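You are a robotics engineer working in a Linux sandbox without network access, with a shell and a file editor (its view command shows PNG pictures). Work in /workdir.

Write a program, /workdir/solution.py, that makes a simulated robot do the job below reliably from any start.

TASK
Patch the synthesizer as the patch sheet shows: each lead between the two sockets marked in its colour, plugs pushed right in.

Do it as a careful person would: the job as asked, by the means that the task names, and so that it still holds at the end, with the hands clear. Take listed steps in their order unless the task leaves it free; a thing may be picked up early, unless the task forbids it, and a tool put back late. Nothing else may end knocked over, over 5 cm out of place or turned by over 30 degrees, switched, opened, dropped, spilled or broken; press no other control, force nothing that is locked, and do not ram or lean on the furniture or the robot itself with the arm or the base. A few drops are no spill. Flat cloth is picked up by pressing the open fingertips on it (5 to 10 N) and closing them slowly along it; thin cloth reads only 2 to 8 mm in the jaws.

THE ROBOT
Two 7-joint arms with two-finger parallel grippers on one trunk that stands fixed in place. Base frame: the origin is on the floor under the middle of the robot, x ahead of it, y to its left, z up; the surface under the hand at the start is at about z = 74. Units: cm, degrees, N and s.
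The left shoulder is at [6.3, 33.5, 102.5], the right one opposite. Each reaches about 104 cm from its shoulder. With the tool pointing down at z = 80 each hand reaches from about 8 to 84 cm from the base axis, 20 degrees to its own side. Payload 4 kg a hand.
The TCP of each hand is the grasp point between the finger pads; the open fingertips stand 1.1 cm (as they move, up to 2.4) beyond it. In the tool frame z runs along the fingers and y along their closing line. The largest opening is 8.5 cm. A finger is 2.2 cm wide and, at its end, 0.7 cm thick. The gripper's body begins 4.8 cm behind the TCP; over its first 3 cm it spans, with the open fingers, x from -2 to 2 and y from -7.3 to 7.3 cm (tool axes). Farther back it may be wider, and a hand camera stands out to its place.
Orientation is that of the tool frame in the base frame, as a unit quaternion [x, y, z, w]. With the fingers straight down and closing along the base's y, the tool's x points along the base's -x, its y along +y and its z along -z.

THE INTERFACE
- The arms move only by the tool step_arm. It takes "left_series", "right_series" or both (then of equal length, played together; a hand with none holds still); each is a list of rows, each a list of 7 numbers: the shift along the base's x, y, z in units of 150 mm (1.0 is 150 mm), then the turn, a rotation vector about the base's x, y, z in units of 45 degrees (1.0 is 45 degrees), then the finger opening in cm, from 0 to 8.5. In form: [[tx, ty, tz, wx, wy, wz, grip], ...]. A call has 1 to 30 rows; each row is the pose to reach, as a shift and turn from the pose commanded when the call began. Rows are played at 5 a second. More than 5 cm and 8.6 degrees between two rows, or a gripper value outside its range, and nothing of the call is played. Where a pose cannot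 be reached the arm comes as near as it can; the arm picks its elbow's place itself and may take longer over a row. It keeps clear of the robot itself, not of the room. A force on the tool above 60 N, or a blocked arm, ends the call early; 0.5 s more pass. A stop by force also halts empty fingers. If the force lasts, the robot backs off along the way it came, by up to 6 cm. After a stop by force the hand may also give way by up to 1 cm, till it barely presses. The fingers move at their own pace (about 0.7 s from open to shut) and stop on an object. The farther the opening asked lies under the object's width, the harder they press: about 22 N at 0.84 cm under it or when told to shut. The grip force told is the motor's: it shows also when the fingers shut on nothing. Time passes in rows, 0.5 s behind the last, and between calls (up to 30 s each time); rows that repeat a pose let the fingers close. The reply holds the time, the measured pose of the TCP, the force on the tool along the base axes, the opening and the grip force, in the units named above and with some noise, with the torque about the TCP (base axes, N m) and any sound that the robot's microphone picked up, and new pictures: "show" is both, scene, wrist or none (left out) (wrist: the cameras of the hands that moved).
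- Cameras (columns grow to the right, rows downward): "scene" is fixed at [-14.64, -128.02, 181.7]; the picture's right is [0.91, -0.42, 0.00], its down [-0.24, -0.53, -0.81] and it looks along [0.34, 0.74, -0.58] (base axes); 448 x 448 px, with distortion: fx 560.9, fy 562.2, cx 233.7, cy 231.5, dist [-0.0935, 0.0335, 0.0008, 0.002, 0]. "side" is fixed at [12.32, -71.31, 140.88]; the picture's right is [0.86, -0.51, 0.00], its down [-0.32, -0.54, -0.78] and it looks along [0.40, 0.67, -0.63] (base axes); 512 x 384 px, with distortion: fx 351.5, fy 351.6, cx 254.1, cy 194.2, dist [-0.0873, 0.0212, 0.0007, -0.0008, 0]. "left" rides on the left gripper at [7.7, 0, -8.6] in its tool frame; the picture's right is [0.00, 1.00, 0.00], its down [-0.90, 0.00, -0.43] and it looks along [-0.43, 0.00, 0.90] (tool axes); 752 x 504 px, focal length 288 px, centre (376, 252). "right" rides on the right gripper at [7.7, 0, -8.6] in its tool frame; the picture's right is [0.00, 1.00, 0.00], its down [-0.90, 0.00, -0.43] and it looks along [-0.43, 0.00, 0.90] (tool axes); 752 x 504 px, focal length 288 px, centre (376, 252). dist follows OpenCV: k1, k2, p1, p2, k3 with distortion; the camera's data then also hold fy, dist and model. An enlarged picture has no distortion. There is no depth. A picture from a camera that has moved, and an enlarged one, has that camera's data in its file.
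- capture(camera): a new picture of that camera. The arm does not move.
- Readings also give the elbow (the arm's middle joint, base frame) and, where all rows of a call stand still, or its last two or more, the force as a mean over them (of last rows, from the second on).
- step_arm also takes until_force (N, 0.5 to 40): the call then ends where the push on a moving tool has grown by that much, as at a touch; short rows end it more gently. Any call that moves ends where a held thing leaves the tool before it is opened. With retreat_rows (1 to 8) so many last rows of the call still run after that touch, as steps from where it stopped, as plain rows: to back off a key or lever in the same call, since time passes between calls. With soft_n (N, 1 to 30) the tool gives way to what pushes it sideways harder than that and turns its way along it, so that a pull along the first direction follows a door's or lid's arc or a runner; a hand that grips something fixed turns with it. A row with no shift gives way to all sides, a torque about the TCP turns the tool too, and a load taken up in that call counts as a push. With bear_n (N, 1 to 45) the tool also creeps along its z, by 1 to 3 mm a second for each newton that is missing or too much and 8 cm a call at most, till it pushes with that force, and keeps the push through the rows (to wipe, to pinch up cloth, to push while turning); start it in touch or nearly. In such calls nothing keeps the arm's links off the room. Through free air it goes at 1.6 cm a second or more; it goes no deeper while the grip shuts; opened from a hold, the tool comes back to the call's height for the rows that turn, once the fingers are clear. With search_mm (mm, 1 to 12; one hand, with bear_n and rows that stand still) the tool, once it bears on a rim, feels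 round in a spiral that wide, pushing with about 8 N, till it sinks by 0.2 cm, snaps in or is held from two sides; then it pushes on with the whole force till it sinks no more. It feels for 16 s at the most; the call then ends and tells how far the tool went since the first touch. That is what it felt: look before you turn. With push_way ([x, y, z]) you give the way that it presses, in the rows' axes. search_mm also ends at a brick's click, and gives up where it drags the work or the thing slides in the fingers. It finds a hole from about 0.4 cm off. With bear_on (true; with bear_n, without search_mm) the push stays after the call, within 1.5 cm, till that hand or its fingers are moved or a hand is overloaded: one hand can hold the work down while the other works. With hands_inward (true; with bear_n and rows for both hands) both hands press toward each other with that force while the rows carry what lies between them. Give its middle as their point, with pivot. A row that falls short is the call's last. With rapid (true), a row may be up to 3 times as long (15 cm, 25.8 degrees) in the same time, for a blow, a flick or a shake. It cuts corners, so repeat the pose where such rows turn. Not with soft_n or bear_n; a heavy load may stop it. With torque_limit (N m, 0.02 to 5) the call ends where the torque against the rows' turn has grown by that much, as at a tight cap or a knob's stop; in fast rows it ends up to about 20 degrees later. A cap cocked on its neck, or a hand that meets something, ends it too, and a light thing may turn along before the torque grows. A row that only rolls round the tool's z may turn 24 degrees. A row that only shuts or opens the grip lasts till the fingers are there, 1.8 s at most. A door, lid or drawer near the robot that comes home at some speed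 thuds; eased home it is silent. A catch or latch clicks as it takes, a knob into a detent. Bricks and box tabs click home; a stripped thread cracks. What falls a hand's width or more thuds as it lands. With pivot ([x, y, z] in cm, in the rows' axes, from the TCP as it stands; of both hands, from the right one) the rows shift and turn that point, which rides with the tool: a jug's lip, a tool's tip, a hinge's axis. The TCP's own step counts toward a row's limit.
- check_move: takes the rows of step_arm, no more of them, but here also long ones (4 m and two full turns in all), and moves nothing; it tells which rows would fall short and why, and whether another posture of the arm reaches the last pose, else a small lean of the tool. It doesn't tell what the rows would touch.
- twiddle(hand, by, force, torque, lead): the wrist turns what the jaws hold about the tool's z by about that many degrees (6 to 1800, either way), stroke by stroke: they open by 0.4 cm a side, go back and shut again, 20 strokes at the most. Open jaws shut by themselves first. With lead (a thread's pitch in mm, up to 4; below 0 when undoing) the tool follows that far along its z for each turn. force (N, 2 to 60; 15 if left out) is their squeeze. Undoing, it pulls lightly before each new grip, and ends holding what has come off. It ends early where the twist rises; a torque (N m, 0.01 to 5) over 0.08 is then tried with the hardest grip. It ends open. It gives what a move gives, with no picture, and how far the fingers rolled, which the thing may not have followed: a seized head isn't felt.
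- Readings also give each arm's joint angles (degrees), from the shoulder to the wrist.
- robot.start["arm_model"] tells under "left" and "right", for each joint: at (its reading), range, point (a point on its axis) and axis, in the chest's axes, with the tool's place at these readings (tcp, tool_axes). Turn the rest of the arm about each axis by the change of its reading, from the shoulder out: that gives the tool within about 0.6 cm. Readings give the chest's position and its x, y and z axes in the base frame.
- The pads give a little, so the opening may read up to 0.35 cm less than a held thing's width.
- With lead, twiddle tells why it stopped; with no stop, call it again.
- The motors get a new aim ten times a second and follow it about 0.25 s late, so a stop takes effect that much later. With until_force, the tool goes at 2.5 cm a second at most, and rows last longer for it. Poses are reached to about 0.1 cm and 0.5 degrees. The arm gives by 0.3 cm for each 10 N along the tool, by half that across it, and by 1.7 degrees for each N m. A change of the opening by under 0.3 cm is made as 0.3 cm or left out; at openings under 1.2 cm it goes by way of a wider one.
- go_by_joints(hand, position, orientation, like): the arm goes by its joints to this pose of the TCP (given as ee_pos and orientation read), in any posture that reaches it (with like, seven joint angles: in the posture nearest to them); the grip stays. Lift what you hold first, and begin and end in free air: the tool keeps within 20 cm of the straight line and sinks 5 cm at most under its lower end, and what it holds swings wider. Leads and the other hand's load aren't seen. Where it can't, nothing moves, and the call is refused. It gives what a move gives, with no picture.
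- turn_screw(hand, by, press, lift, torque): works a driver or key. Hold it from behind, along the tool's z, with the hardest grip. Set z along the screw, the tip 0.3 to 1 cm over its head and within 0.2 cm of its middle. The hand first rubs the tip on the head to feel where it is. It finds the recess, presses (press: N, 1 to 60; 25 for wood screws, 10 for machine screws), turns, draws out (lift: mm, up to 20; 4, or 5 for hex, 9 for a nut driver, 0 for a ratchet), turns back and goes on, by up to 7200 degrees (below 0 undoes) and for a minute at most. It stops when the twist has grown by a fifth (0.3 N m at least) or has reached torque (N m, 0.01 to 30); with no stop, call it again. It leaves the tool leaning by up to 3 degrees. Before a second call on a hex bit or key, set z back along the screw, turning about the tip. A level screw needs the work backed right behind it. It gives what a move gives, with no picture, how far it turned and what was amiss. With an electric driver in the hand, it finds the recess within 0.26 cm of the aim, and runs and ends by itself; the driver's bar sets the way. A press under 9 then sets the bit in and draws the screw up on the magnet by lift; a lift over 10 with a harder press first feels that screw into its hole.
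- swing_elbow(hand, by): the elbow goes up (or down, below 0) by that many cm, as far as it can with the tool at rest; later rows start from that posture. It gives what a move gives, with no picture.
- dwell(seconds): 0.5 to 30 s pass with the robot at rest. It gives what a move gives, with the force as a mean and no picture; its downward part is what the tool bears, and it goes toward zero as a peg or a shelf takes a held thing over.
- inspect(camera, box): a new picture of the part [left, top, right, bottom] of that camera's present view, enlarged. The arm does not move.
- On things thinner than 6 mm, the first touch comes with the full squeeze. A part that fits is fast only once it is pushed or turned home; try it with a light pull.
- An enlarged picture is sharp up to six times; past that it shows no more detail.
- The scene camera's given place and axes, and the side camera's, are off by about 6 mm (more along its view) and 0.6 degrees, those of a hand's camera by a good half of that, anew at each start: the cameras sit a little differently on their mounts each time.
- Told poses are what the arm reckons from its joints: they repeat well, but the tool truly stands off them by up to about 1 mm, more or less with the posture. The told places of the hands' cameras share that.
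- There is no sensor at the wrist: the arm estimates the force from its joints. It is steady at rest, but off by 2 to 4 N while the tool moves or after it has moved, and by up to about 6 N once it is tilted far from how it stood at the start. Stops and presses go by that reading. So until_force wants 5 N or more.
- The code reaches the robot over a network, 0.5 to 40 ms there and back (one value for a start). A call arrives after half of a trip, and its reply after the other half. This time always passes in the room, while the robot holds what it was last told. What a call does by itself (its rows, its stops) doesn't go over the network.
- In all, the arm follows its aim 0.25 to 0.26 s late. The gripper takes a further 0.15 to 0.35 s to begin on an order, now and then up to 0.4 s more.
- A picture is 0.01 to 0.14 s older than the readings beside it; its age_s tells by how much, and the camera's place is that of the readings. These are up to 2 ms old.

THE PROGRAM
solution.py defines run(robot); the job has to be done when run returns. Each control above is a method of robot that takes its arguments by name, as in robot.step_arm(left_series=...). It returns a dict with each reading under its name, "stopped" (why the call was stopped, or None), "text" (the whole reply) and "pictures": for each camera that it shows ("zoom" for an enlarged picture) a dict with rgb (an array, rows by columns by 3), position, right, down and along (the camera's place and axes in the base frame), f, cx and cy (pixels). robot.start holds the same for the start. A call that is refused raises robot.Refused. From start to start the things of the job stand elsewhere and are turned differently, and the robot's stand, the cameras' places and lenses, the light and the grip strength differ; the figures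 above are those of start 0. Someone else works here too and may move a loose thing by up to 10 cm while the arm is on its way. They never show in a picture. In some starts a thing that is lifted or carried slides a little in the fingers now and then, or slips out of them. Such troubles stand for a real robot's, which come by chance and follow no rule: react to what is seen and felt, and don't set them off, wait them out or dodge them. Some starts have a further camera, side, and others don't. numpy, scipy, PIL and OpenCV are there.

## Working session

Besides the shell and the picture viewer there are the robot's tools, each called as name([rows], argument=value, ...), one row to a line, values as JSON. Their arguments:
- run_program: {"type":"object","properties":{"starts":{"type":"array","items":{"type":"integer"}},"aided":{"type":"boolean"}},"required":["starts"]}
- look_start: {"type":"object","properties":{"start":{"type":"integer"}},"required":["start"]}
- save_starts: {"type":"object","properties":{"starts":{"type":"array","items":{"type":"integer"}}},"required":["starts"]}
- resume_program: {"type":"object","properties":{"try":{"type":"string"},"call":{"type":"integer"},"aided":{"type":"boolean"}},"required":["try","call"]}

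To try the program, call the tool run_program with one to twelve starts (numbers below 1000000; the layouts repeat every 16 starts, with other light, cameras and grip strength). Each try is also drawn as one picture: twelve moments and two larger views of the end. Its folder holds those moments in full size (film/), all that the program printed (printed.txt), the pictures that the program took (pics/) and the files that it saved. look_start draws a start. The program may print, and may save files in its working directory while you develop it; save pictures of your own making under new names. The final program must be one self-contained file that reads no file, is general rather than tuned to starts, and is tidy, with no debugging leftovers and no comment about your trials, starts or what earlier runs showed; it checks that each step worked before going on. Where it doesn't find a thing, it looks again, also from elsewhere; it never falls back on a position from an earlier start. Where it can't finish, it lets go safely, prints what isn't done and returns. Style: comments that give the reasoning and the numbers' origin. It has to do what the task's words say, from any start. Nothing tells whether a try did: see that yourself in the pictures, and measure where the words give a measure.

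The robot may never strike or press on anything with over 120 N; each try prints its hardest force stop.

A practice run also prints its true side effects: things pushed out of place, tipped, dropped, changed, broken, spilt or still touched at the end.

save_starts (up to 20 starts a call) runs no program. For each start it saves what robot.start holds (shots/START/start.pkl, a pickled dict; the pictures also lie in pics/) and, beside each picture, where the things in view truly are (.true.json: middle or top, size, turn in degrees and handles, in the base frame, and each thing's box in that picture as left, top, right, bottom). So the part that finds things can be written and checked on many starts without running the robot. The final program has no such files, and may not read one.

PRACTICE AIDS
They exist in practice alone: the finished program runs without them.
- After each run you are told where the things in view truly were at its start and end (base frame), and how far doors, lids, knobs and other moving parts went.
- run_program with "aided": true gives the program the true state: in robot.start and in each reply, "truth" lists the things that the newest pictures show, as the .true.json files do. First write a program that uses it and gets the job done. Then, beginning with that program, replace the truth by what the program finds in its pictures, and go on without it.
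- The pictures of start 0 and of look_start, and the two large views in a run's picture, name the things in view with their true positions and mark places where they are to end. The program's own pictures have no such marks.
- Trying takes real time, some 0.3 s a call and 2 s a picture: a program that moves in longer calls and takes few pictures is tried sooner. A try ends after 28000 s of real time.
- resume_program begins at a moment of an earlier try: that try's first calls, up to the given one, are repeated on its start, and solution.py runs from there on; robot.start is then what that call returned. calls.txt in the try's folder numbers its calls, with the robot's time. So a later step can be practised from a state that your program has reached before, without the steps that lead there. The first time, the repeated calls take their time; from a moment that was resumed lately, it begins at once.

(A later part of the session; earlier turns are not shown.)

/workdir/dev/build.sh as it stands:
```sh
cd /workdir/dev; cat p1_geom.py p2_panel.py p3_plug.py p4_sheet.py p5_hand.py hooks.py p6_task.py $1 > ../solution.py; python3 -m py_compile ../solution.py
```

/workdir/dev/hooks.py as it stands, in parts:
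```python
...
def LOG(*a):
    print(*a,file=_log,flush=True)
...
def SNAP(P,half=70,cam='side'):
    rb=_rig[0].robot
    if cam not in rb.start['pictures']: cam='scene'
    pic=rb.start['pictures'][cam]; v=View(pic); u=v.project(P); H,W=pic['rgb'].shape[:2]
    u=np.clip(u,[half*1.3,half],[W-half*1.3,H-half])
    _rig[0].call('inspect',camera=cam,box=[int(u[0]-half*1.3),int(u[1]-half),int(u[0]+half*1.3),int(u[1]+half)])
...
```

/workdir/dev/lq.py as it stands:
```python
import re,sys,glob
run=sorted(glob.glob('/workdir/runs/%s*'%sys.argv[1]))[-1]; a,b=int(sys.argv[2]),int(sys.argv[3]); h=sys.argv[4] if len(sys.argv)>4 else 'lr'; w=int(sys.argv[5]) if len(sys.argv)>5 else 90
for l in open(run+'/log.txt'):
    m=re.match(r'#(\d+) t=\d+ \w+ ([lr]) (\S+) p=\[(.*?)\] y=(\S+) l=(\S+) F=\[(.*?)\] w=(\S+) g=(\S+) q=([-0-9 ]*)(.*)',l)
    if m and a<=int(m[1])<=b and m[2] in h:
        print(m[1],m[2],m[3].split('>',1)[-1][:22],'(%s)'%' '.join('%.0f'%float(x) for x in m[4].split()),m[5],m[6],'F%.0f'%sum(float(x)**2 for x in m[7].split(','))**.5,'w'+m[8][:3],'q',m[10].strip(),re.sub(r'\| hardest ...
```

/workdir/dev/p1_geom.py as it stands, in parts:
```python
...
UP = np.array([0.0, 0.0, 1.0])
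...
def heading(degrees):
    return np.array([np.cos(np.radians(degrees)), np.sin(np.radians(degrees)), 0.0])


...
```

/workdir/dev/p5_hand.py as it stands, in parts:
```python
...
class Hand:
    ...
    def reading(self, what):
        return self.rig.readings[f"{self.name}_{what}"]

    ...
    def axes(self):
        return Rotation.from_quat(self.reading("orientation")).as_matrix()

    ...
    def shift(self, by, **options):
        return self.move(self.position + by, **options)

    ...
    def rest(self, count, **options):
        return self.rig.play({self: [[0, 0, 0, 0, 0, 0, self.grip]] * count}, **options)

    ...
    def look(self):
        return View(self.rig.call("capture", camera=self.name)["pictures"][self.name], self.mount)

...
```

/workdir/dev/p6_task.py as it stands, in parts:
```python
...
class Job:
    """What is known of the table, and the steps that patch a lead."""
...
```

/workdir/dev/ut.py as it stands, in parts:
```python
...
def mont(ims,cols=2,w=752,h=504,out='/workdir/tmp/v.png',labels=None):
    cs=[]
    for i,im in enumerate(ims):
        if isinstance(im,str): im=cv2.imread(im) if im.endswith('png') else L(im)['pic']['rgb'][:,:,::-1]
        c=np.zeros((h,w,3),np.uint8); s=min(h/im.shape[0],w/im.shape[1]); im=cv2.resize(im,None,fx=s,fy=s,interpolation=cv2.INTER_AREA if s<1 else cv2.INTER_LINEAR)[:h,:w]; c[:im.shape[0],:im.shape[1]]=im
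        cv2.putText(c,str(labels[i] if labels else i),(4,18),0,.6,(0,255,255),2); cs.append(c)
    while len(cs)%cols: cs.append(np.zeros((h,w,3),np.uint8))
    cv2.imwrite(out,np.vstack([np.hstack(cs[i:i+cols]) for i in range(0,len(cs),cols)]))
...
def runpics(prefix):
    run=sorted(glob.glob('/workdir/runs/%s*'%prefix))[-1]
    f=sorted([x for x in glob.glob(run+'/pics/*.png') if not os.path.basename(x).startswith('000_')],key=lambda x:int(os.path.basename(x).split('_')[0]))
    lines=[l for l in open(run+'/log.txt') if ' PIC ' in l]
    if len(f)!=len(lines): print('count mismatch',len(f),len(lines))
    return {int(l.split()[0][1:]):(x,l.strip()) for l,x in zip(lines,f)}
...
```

resume_program(try="015_start24", call=338)

```text
start 24: the program crashed; ended at 803 s after 0 calls; force stops 0; side effects: blue lead a is still touched; red lead is still touched; green lead is still touched; blue lead is still touched; picture: runs/016_start24/film.png
truly, at the start (base frame, cm): red patch lead middle [54.0, -32.2, 74.3]; red plug middle [43.0, -29.8, 74.7], turned -117.0 degrees; red plug middle [44.5, -26.1, 74.7], turned 68.0 degrees; yellow patch lead middle [43.7, -10.0, 74.3]; yellow plug middle [32.6, -12.0, 74.7], turned -90.0 degrees; yellow plug middle [32.6, -8.0, 74.7], turned 90.0 degrees; green patch lead middle [40.5, 4.2, 74.3]; green plug middle [31.8, -3.1, 74.7], turned -58.0 degrees; green plug middle [29.8, 0.2, 74.7], turned 122.0 degrees; blue patch lead middle [40.4, -32.3, 74.3]; blue plug middle [31.2, -38.8, 74.7], turned -65.0 degrees; blue plug middle [29.5, -35.2, 74.7], turned 116.0 degrees; purple patch lead middle [44.4, -17.8, 74.3]; purple plug middle [33.3, -19.3, 74.7], turned -93.0 degrees; purple plug middle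 [33.4, -15.4, 74.7], turned 88.0 degrees; synthesizer amp knob middle [48.5, 12.9, 80.1], turned to 135.0 degrees (shut 0.0, open 270.0)
truly, at the end (base frame, cm): red patch lead middle [36.3, 26.1, 88.2]; red plug middle [40.8, 16.4, 79.9], turned -40.0 degrees; red plug middle [30.8, 35.8, 79.9], turned -169.0 degrees; yellow patch lead middle [30.7, 27.9, 83.2]; yellow plug middle [32.0, 30.7, 79.9], turned -174.0 degrees; yellow plug middle [38.3, 26.7, 79.9], turned -3.0 degrees; green patch lead middle [38.6, 27.2, 86.6]; green plug middle [39.6, 21.6, 79.9], turned -45.0 degrees; green plug middle [33.3, 25.5, 79.9], turned -157.0 degrees; blue patch lead middle [31.0, 17.9, 95.0]; blue plug middle [30.7, 7.9, 96.0], turned -18.0 degrees; blue plug middle [34.5, 20.4, 79.9], turned -164.0 degrees; purple patch lead middle [44.4, -17.8, 74.3]; purple plug middle [33.3, -19.3, 74.7], turned -93.0 degrees; purple plug middle [33.4, -15.3, 74.7], turned 87.0 degrees; synthesizer middle [39.7, 24.4, 76.8], turned -76.0 degrees
truly, parts that move: synthesizer amp knob turns from 0 (shut) to 270 (open) degrees: 135 at the start, 135 to 135 on the way, 135 at the end; synthesizer filter knob turns from 0 (shut) to 270 (open) degrees: 135 at the start, 135 to 135 on the way, 135 at the end; synthesizer envelope knob turns from 0 (shut) to 270 (open) degrees: 135 at the start, 135 to 135 on the way, 135 at the end; synthesizer tone knob turns from 0 (shut) to 270 (open) degrees: 135 at the start, 135 to 135 on the way, 135 at the end; synthesizer clock knob turns from 0 (shut) to 270 (open) degrees: 135 at the start, 135 to 135 on the way, 135 at the end; synthesizer wobble knob turns from 0 (shut) to 270 (open) degrees: 135 at the start, 135 to 135 on the way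, 135 at the end
Traceback (most recent call last):
  File "solution.py", line 1578, in run
    shots()
    ~~~~~^^
  File "solution.py", line 1576, in shots
    SNAP(P,55,'side'); SNAP(P,45,'scene'); right.look(); left.look()
    ~~~~^^^^^^^^^^^^^
  File "solution.py", line 883, in SNAP
    rb=_rig[0].robot
       ^^^^^^^^^^^^^
AttributeError: 'NoneType' object has no attribute 'robot'
```

```bash
cd /workdir/dev; cat > x1.py <<'EOF'

def run(robot):
    job=Job(robot); left=job.left; right=job.right; _rig[0]=job.rig
    left.grip=2.5; right.grip=0
    left.last_yaw=190; right.last_yaw=90
    robot.start['pictures']={c:robot.capture(camera=c)['pictures'][c] for c in ('scene',)}
    try: robot.start['pictures']['side']=robot.capture(camera='side')['pictures']['side']
    except Exception as e: print('no side')
    def shots():
        P=left.position+(0,0,3)
        SNAP(P,45,'side'); SNAP(P,45,'scene'); right.look(); left.look()
        LOG('torque',left.reading('torque'),left.reading('ft_force'))
    shots()
    left.shift(-6*left.axes[:,2],touch=10,pace=0.5); left.rest(3)
    shots()
EOF
sh build.sh x1.py
```

```text
(no output)
```

resume_program(try="015_start24", call=338)

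```text
start 24: the program ran to its end; ended at 808 s after 12 calls; force stops 0; side effects: blue lead a is still touched; red lead is still touched; blue lead is still touched; picture: runs/017_start24/film.png
truly, at the start (base frame, cm): red patch lead middle [54.0, -32.2, 74.3]; red plug middle [43.0, -29.8, 74.7], turned -117.0 degrees; red plug middle [44.5, -26.1, 74.7], turned 68.0 degrees; yellow patch lead middle [43.7, -10.0, 74.3]; yellow plug middle [32.6, -12.0, 74.7], turned -90.0 degrees; yellow plug middle [32.6, -8.0, 74.7], turned 90.0 degrees; green patch lead middle [40.5, 4.2, 74.3]; green plug middle [31.8, -3.1, 74.7], turned -58.0 degrees; green plug middle [29.8, 0.2, 74.7], turned 122.0 degrees; blue patch lead middle [40.4, -32.3, 74.3]; blue plug middle [31.2, -38.8, 74.7], turned -65.0 degrees; blue plug middle [29.5, -35.2, 74.7], turned 116.0 degrees; purple patch lead middle [44.4, -17.8, 74.3]; purple plug middle [33.3, -19.3, 74.7], turned -93.0 degrees; purple plug middle [33.4, -15.4, 74.7], turned 88.0 degrees; synthesizer amp knob middle [48.5, 12.9, 80.1], turned to 135.0 degrees (shut 0.0, open 270.0)
truly, at the end (base frame, cm): red patch lead middle [36.7, 25.6, 89.1]; red plug middle [40.8, 16.5, 79.9], turned -39.0 degrees; red plug middle [30.8, 35.8, 79.9], turned -169.0 degrees; yellow patch lead middle [30.7, 27.9, 83.2]; yellow plug middle [32.0, 30.7, 79.9], turned -174.0 degrees; yellow plug middle [38.3, 26.7, 79.9], turned -3.0 degrees; green patch lead middle [38.7, 26.6, 87.0]; green plug middle [39.6, 21.6, 79.9], turned -45.0 degrees; green plug middle [33.3, 25.5, 79.9], turned -157.0 degrees; blue patch lead middle [30.9, 18.2, 94.9]; blue plug middle [30.7, 7.9, 96.0], turned -18.0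 degrees; blue plug middle [34.5, 20.4, 79.9], turned -164.0 degrees; purple patch lead middle [44.4, -17.8, 74.3]; purple plug middle [33.3, -19.3, 74.7], turned -93.0 degrees; purple plug middle [33.4, -15.3, 74.7], turned 87.0 degrees; synthesizer middle [39.7, 24.4, 76.8], turned -76.0 degrees
truly, parts that move: synthesizer amp knob turns from 0 (shut) to 270 (open) degrees: 135 at the start, 135 to 135 on the way, 135 at the end
```

```bash
cd /workdir/dev; cat ../runs/017_start24/log.txt | cut -c1-200; python3 -c "
from ut import *
f=sorted(glob.glob('/workdir/runs/017_start24/pics/*.png')); print([os.path.basename(x) for x in f])
mont(f[-8:],4,470,360)"
```

```text
#1 PIC side shots>SNAP
#2 PIC scene shots>SNAP
#3 PIC right shots>look
#4 PIC left shots>look
torque [-0.08, 0.17, 0.03] [1.8, 0.9, 2.6]
#5 t=807 step_ l shift>glide p=[35.56 20.75 86.04] y=-170 l=11 F=[0.6, -0.8, -3.4] w=2.55 g=0.4 q=36 25 25 118 -18 51 -10 stopped in row 15 (left hand): force
#6 t=808 step_ l rest p=[35.53 20.74 86.03] y=-170 l=11 F=[0.5, -0.8, -3.2] w=2.55 g=0.1 q=36 25 25 118 -18 51 -10 
#7 PIC side shots>SNAP
#8 PIC scene shots>SNAP
#9 PIC right shots>look
#10 PIC left shots>look
torque [0.04, 0.09, 0.14] [0.5, -0.8, -3.2]
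['389_scene.png', '390_side.png', '391_zoom.png', '392_zoom.png', '393_right.png', '394_left.png', '397_zoom.png', '398_zoom.png', '399_right.png', '400_left.png']
```

View /workdir/tmp/v.png

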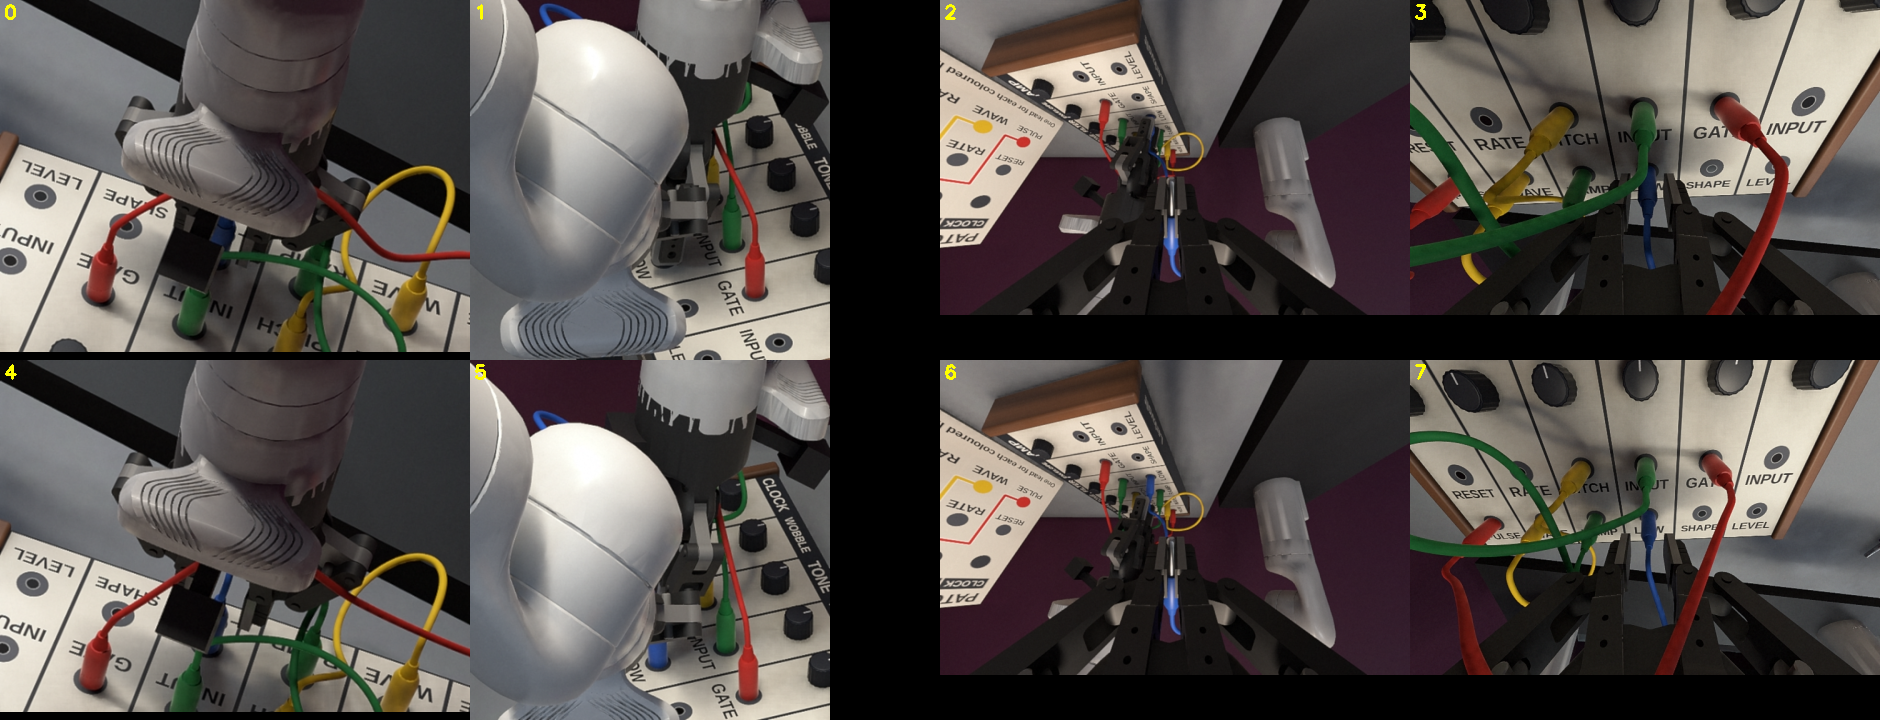

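```bash
cd /workdir/dev; python3 -c "
from ut import *
d='/workdir/runs/017_start24/pics/'
a=cv2.imread(d+'398_zoom.png'); b=cv2.imread(d+'399_right.png'); print(a.shape)
h,w=a.shape[:2]
a=a[int(.2*h):int(.8*h),int(.4*w):]
b=b[150:420,170:450]
a=np.clip(a*1.8,0,255).astype(np.uint8); b=np.clip(b*2.5,0,255).astype(np.uint8)
mont([a,b],2,700,700)"
```

```text
(448, 448, 3)
```

View /workdir/tmp/v.png

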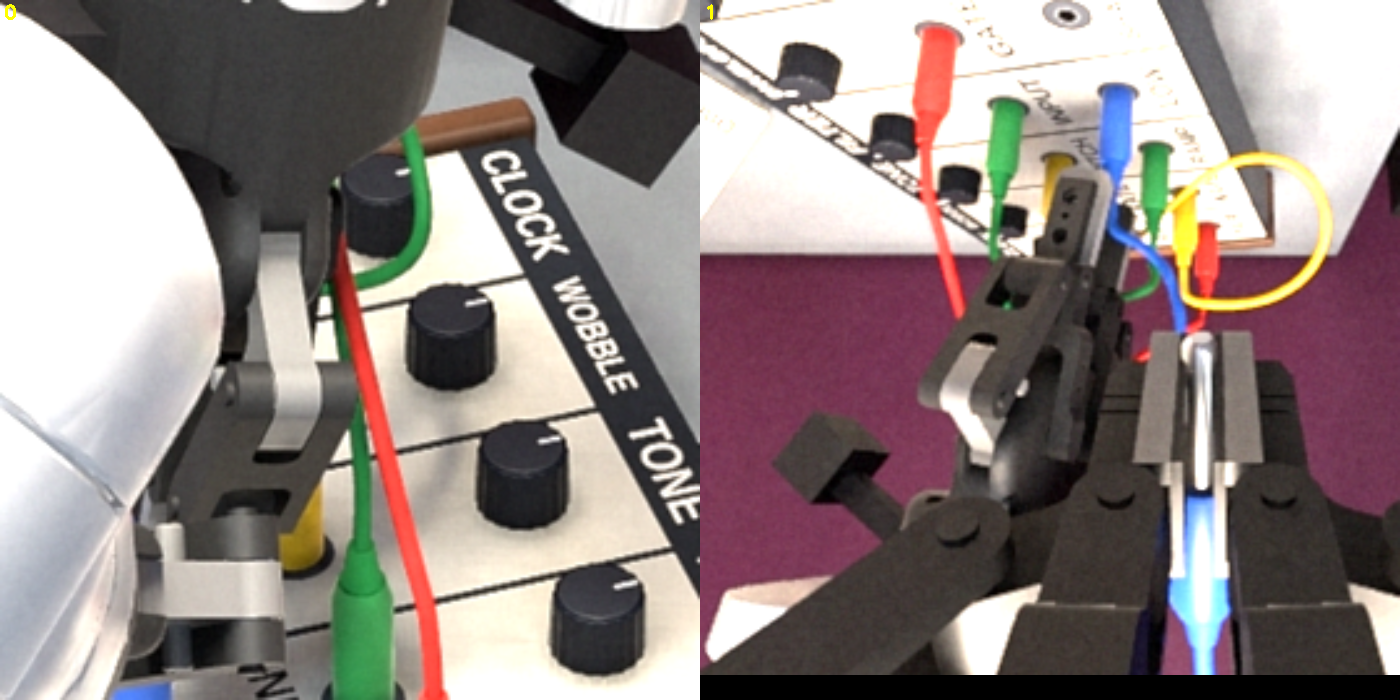

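```bash
cd /workdir/dev; cat > x0.py <<'EOF'

def setup(robot):
    job=Job(robot); left=job.left; right=job.right; _rig[0]=job.rig
    left.grip=2.5; right.grip=0
    left.last_yaw=190; right.last_yaw=90
    robot.start['pictures']={c:robot.capture(camera=c)['pictures'][c] for c in ('side',)}
    def shots():
        P=left.position+(0,0,3)
        SNAP(P,45,'side'); left.look()
        LOG('torque',left.reading('torque'),left.reading('ft_force'))
    return job,left,right,shots
EOF
cat > x1.py <<'EOF'

def run(robot):
    job,left,right,shots=setup(robot)
    left.shift(1.0*UP,touch=8,pace=0.5)
    left.shift(-5*heading(left.yaw+180),touch=10,pace=0.5); shots()
    left.shift(6*UP,touch=8,pace=0.5); shots()
    left.shift(12*UP,touch=8,pace=0.5); shots()
EOF
sh build.sh "x0.py x1.py"
cat > xs.sh <<'EOF'
r=$(ls -d /workdir/runs/* | tail -1); grep -v PIC $r/log.txt | cut -c1-210; python3 -c "
from ut import *
f=sorted(glob.glob('$r/pics/*.png'),key=lambda x:int(os.path.basename(x).split('_')[0])); f=[x for x in f if 'side' not in os.path.basename(x)]
mont(f[0::2]+f[1::2],len(f)//2,400,300)"
EOF
```

```text
(no output)
```

resume_program(try="015_start24", call=338)

```text
start 24: the program ran to its end; ended at 821 s after 12 calls; force stops 0; side effects: blue lead a is still touched; blue lead is still touched; picture: runs/018_start24/film.png
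truly, at the start (base frame, cm): red patch lead middle [54.0, -32.2, 74.3]; red plug middle [43.0, -29.8, 74.7], turned -117.0 degrees; red plug middle [44.5, -26.1, 74.7], turned 68.0 degrees; yellow patch lead middle [43.7, -10.0, 74.3]; yellow plug middle [32.6, -12.0, 74.7], turned -90.0 degrees; yellow plug middle [32.6, -8.0, 74.7], turned 90.0 degrees; green patch lead middle [40.5, 4.2, 74.3]; green plug middle [31.8, -3.1, 74.7], turned -58.0 degrees; green plug middle [29.8, 0.2, 74.7], turned 122.0 degrees; blue patch lead middle [40.4, -32.3, 74.3]; blue plug middle [31.2, -38.8, 74.7], turned -65.0 degrees; blue plug middle [29.5, -35.2, 74.7], turned 116.0 degrees; purple patch lead middle [44.4, -17.8, 74.3]; purple plug middle [33.3, -19.3, 74.7], turned -93.0 degrees; purple plug middle [33.4, -15.4, 74.7], turned 88.0 degrees; synthesizer amp knob middle [48.5, 12.9, 80.1], turned to 135.0 degrees (shut 0.0, open 270.0)
truly, at the end (base frame, cm): red patch lead middle [35.9, 25.9, 88.4]; red plug middle [40.8, 16.4, 79.9], turned -40.0 degrees; red plug middle [30.8, 35.8, 79.9], turned -169.0 degrees; yellow patch lead middle [30.7, 27.9, 83.2]; yellow plug middle [32.0, 30.7, 79.9], turned -174.0 degrees; yellow plug middle [38.3, 26.7, 79.9], turned -3.0 degrees; green patch lead middle [38.6, 26.6, 87.0]; green plug middle [39.6, 21.6, 79.9], turned -45.0 degrees; green plug middle [33.3, 25.5, 79.9], turned -157.0 degrees; blue patch lead middle [30.8, 17.9, 95.5]; blue plug middle [30.7, 7.9, 96.0], turned -18.0 degrees; blue plug middle [34.5, 20.4, 79.9], turned -163.0 degrees; purple patch lead middle [44.4, -17.8, 74.3]; purple plug middle [33.3, -19.3, 74.7], turned -93.0 degrees; purple plug middle [33.4, -15.3, 74.7], turned 87.0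 degrees; synthesizer amp knob middle [47.5, 12.6, 80.0], turned to 135.0 degrees (shut 0.0, open 270.0)
truly, parts that move: synthesizer amp knob turns from 0 (shut) to 270 (open) degrees: 135 at the start, 135 to 135 on the way, 135 at the end
```

```bash
cd /workdir/dev; sh xs.sh
```

```text
#1 t=804 step_ l shift>glide p=[34.74 20.59 82.89] y=-170 l=10 F=[1.5, 0.3, 1.5] w=2.55 g=0.1 q=36 28 23 121 -21 45 -7 
#2 t=808 step_ l shift>glide p=[29.86 19.73 82.86] y=-170 l=10 F=[0.9, 0.8, 1.2] w=2.55 g=0.0 q=40 24 22 128 -22 40 -10 
torque [0.04, -0.2, 0.12] [0.9, 0.8, 1.2]
#5 t=812 step_ l shift>glide p=[29.85 19.71 88.89] y=-170 l=11 F=[0.8, -0.6, 0.4] w=2.55 g=0.0 q=42 16 25 124 -15 52 -17 
torque [-0.11, -0.1, 0.01] [0.8, -0.6, 0.4]
#8 t=817 step_ l shift>glide p=[29.82 19.73 95.14] y=-170 l=10 F=[0.7, 0.8, 0.2] w=2.55 g=0.1 q=45 9 25 118 -10 64 -24 
#9 t=821 step_ l shift>glide p=[ 29.87  19.66 100.89] y=-170 l=10 F=[0.6, 0.6, 0.7] w=2.55 g=0.0 q=45 4 25 111 -7 75 -28 
torque [-0.13, -0.08, 0.1] [0.6, 0.6, 0.7]
```

View /workdir/tmp/v.png

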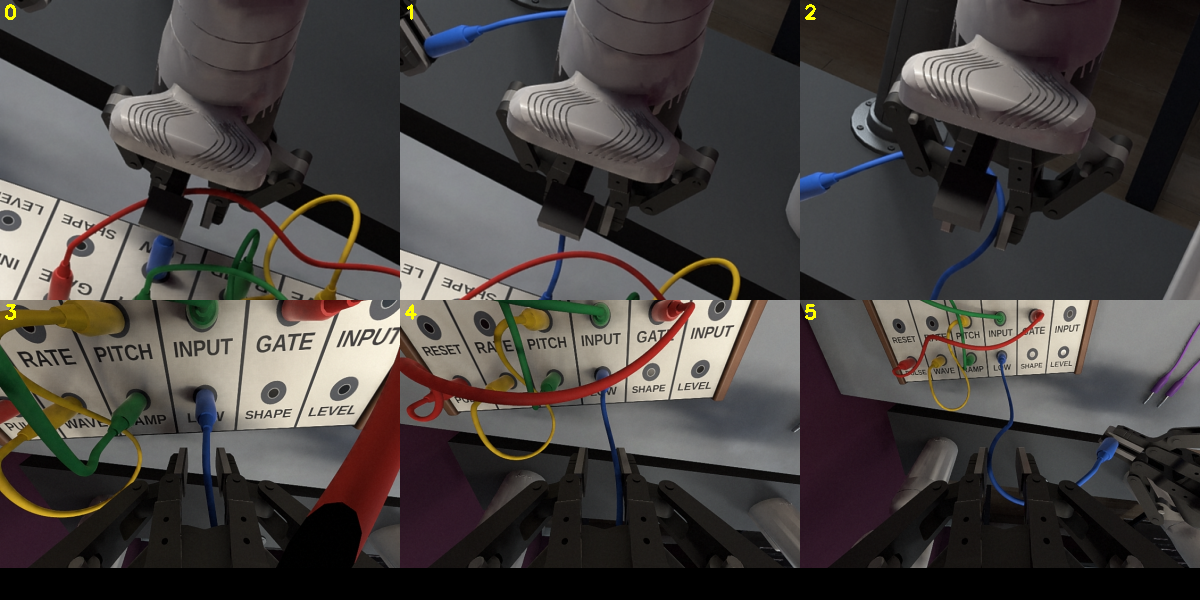

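```bash
cd /workdir/dev; grep -E "gaps|PIC.*inspect" ../runs/015_start18/log.txt | head -8 | cut -c1-220; python3 -c "
from ut import *
ims=[];lab=[]
for r in ('015_start18','015_start30'):
    P=runpics(r); ks=[k for k in P if 'inspect>look_closely' in P[k][1]][:3]
    ims+=[P[k][0] for k in ks]; lab+=ks
mont(ims,3,600,460,labels=lab)"
```

```text
#443 PIC left patch_all>attempt>inspect>follow_panel>look
#446 PIC left patch_all>attempt>inspect>aim>look
#447 PIC left patch_all>attempt>inspect>look_closely
  gaps {(1, 0): inf, (2, 1): 0.1, (2, 0): 0.06, (3, 1): 0.08, (0, 0): 0.06, (4, 1): 0.08, (3, 0): 0.06, (5, 1): 0.04, (4, 0): 0.04, (5, 0): 1.46} set()
#452 PIC left patch_all>attempt>inspect>aim>look
#453 PIC left patch_all>attempt>inspect>look_closely
  gaps {(1, 0): 0.04, (2, 1): 0.06, (2, 0): 0.06, (3, 1): 0.04, (0, 0): -0.02, (4, 1): 0.08, (3, 0): 0.0, (5, 1): -0.02, (4, 0): 0.02, (5, 0): 1.46} set()
#455 PIC left patch_all>attempt>inspect>aim>look
```

View /workdir/tmp/v.png

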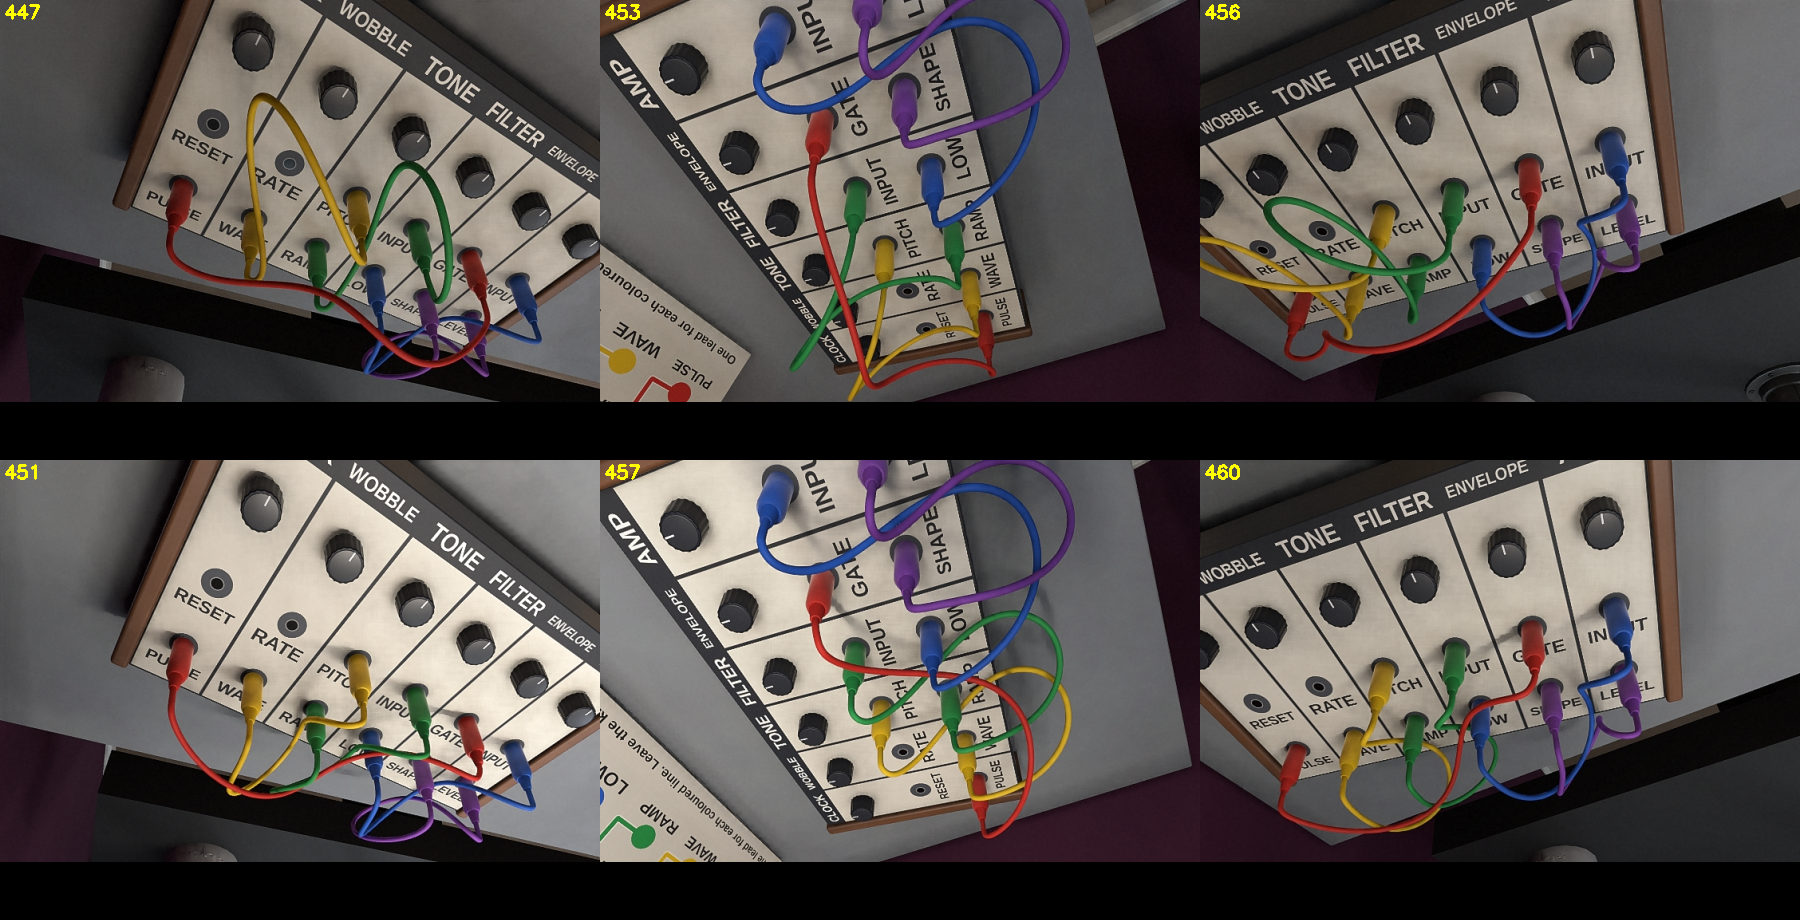

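```bash
cd /workdir/dev; python3 -c "
from ut import *
P=runpics('015_start24'); ks=[k for k in P if 'catch' in P[k][1] and k>500][::2][:15]
mont([P[k][0] for k in ks],5,330,260,labels=ks)"; python3 lq.py 015_start24 812 823 lr 150;  python3 lq.py 015_start24 1200 1208 lr 100
```

```text
812 l attempt>back_off>mind_ (37 -7 119) 70 -25 F3 w1.3 q 51 20 22 61 148 -94 -105 left hand out of reach, approached as far as the arm can: row 1
813 r back_off>rest (43 -13 90) 91 90 F2 w3.9 q -12 64 7 114 -75 96 -1 
814 r glide (43 -21 90) 90 90 F2 w3.9 q -21 65 9 108 -66 101 -3 
815 r glide (43 -21 104) 91 45 F1 w3.9 q 2 17 23 106 -48 83 -51 
816 r glide (37 -23 106) 90 45 F1 w3.9 q 0 8 24 113 -44 84 -51 
817 l glide (37 -7 119) 70 -0 F2 w1.3 q 62 32 26 37 165 -113 -115 
818 l glide (40 -4 119) 150 0 F2 w1.3 q 73 36 72 43 140 -117 -175 
819 l glide>mind_elbow (40 -4 119) 150 0 F2 w1.3 q 73 36 72 43 140 -117 -175 left hand out of reach, approached as far as the arm can: row 1
820 l glide (40 -3 119) 151 0 F1 w1.3 q 74 37 74 44 139 -118 -176 left hand out of reach, approached as far as the arm can: row 1 (row 1: joint 6, 7 at its end (1 is at the shoulder); short by 0.3 cm and 7.0 degrees)
821 l glide>mind_elbow (40 -3 119) 151 -0 F1 w1.3 q 74 37 74 44 139 -117 -176 left hand out of reach, approached as far as the arm can: row 1
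822 l glide (40 -3 119) 154 -1 F2 w1.3 q 75 38 80 46 136 -118 -176 left hand out of reach, approached as far as the arm can: row 3 (row 3: joint 6, 7 at its end (1 is at the shoulder); short by 0.3 cm and 5.0 degrees)
823 l glide>mind_elbow (40 -3 119) 154 -0 F1 w1.3 q 75 38 80 46 136 -118 -176 left hand out of reach, approached as far as the arm can: row 1
1200 l back_off>rest (38 -7 119) 70 -25 F2 w1.4 q 62 22 41 61 140 -98 -100 
1201 l attempt>back_off>mind_ (38 -7 119) 70 -25 F2 w1.4 q 50 20 20 61 148 -94 -105 left hand out of reach, approached as far as the arm can: row 1
1202 r back_off>rest (43 -13 89) 90 90 F2 w3.9 q -15 64 2 114 -74 93 -1 
1203 r glide (43 -21 89) 90 90 F2 w3.9 q -23 64 6 109 -65 98 -4 
1204 r glide (43 -21 104) 90 45 F2 w3.9 q 0 17 20 106 -48 82 -52 
1205 r glide (37 -23 106) 90 45 F1 w3.9 q -2 8 21 113 -44 84 -52 
1206 l glide (37 -7 119) 70 0 F2 w1.4 q 61 32 24 37 166 -112 -115 
1207 l glide (40 -3 119) 151 -0 F1 w1.4 q 74 37 75 44 138 -118 -175 
1208 l glide>mind_elbow (40 -3 119) 151 -0 F1 w1.4 q 74 37 75 44 139 -118 -175 left hand out of reach, approached as far as the arm can: row 1
```

View /workdir/tmp/v.png

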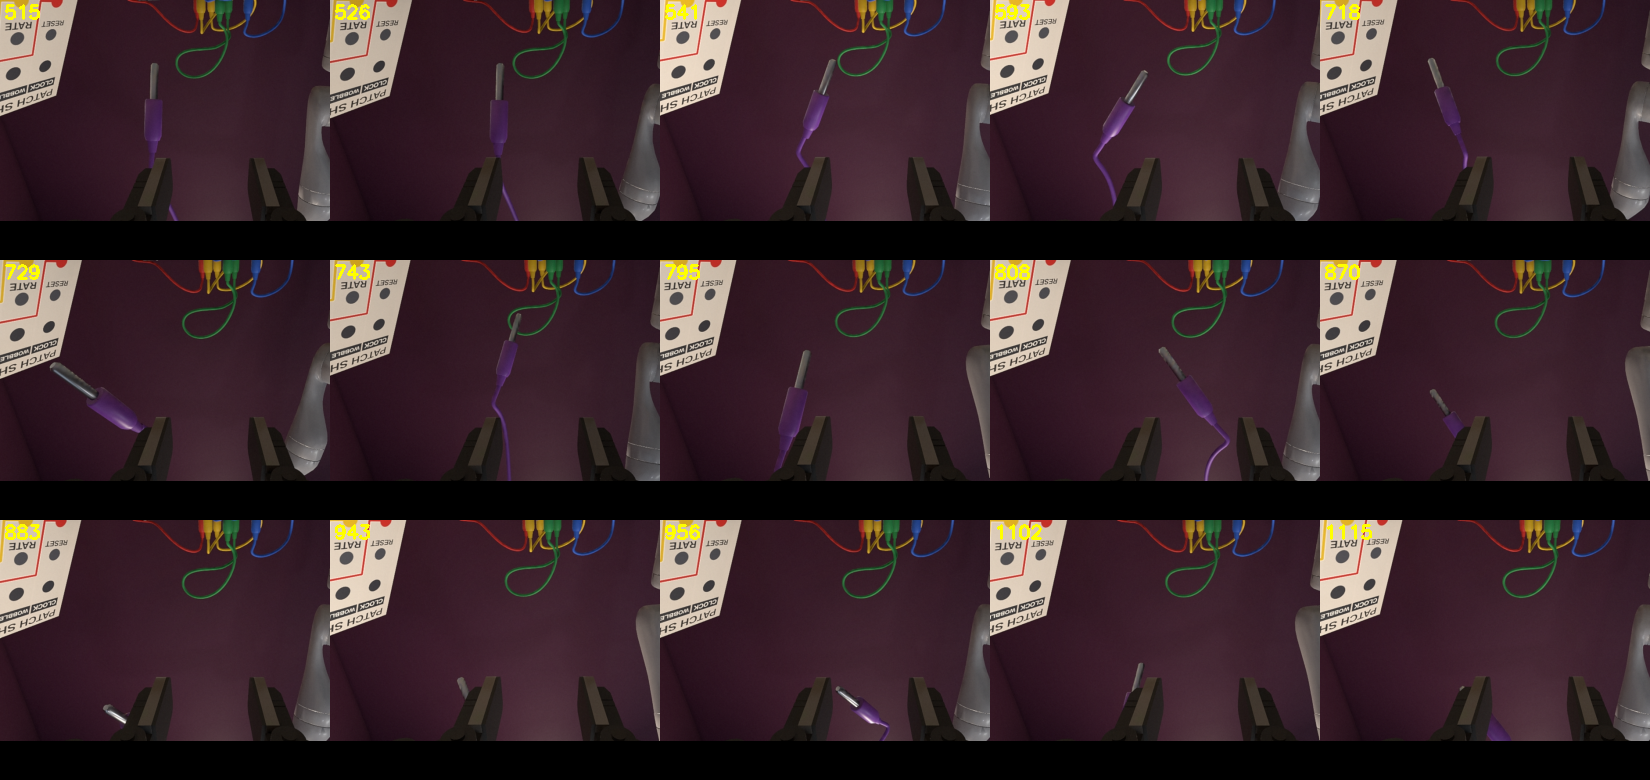

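```bash
cd /workdir/dev; python3 lq.py 015_start24 440 815 l 40 | awk '{for(i=1;i<=NF;i++) if($i=="q"){j6=$(i+6)}; if(j6<25 && !done){print prev2; print prev; n=8; done=1}; if(n>0){print; n--}; prev2=prev; prev=$0}'; for r in 015_start18 015_start21 015_start28 015_start30 014_start19 014_start22; do python3 lq.py $r 0 600 l 0 | awk -v r=$r 'BEGIN{m=999}{for(i=1;i<=NF;i++) if($i=="q"){j6=$(i+6)}; if(j6<m){m=j6; s=$0}} END{print r, s}'; python3 lq.py $r 0 600 r 0 | awk -v r=$r 'BEGIN{m=999}{for(i=1;i<=NF;i++) if($i=="q"){j6=$(i+6)}; if(j6<m){m=j6; s=$0}} END{print r, s}'; done; grep -c mind_elbow ../runs/015_start*/log.txt
```

```text
754 l glide (52 -8 112) 92 -0 F1 w1.3 q 42 54 0 8 -1 118 46 left hand out of reach, approached as fa
755 l glide (52 -8 104) 92 -0 F3 w1.3 q 42 46 -0 40 0 94 46 
756 l glide (36 -9 82) 92 -40 F2 w1.3 q 4 51 -48 121 -25 -6 82 
757 l glide>mind_elbow (36 -9 82) 92 -40 F2 w1.3 q 28 39 -12 122 74 -24 -26 left hand out of reach, approached as fa
758 l glide (36 -9 78) 92 -40 F1 w1.3 q 31 45 -8 122 64 -29 -14 stopped in row 14 (left hand): force
759 l let_go>set_grip>rest (36 -9 78) 92 -40 F0 w2.5 q 31 45 -8 122 64 -29 -14 
760 l glide (36 -9 106) 92 0 F2 w2.5 q 76 32 41 67 160 -88 -131 
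761 l glide>mind_elbow (36 -9 106) 92 0 F2 w2.5 q 72 30 33 67 165 -87 -135 left hand out of reach, approached as fa
762 l glide (35 14 111) 101 -0 F2 w2.5 q 85 5 59 92 175 -86 -127 
763 l glide (34 35 115) 110 0 F1 w2.5 q 110 11 130 92 172 -95 -91 
015_start18 15 l glide (38 15 82) 150 -0 F1 w0.0 q 35 29 8 120 -8 32 8 
015_start18 372 r glide (34 -24 76) -6 0 F2 w2.2 q 17 32 -2 135 6 13 150 
015_start21 15 l glide (37 27 82) 150 0 F1 w0.0 q 6 25 -6 129 5 27 13 
015_start21 262 r glide (29 28 95) 90 45 F1 w0.6 q 49 33 -16 100 -59 15 -95 
015_start28 13 l glide (39 12 82) 150 -0 F1 w0.0 q 39 30 10 117 -9 34 6 
015_start28 209 r glide (31 -39 76) 20 0 F2 w2.2 q -12 31 3 141 -13 8 -133 
015_start30 441 l glide (36 15 83) 38 20 F23 w1.4 q 55 27 8 128 36 29 62 
015_start30 213 r glide (31 -34 77) 32 -4 F1 w2.2 q 8 31 11 140 -14 13 -133 
014_start19 14 l shift (41 22 82) 150 -0 F3 w0.0 q 10 29 -11 120 10 31 2 
014_start19 92 r hand_over_second (30 18 95) 90 45 F6 w0.6 q 23 29 -38 115 -65 10 -80 
014_start22 14 l shift (40 16 82) 150 -0 F2 w0.0 q 28 30 3 118 -2 33 6 
014_start22 388 r pick (31 -19 77) -1 0 F2 w2.1 q 26 32 -3 137 8 12 142 
../runs/015_start18/log.txt:13
../runs/015_start21/log.txt:13
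../runs/015_start23/log.txt:1
../runs/015_start24/log.txt:112
../runs/015_start28/log.txt:13
../runs/015_start30/log.txt:12
```

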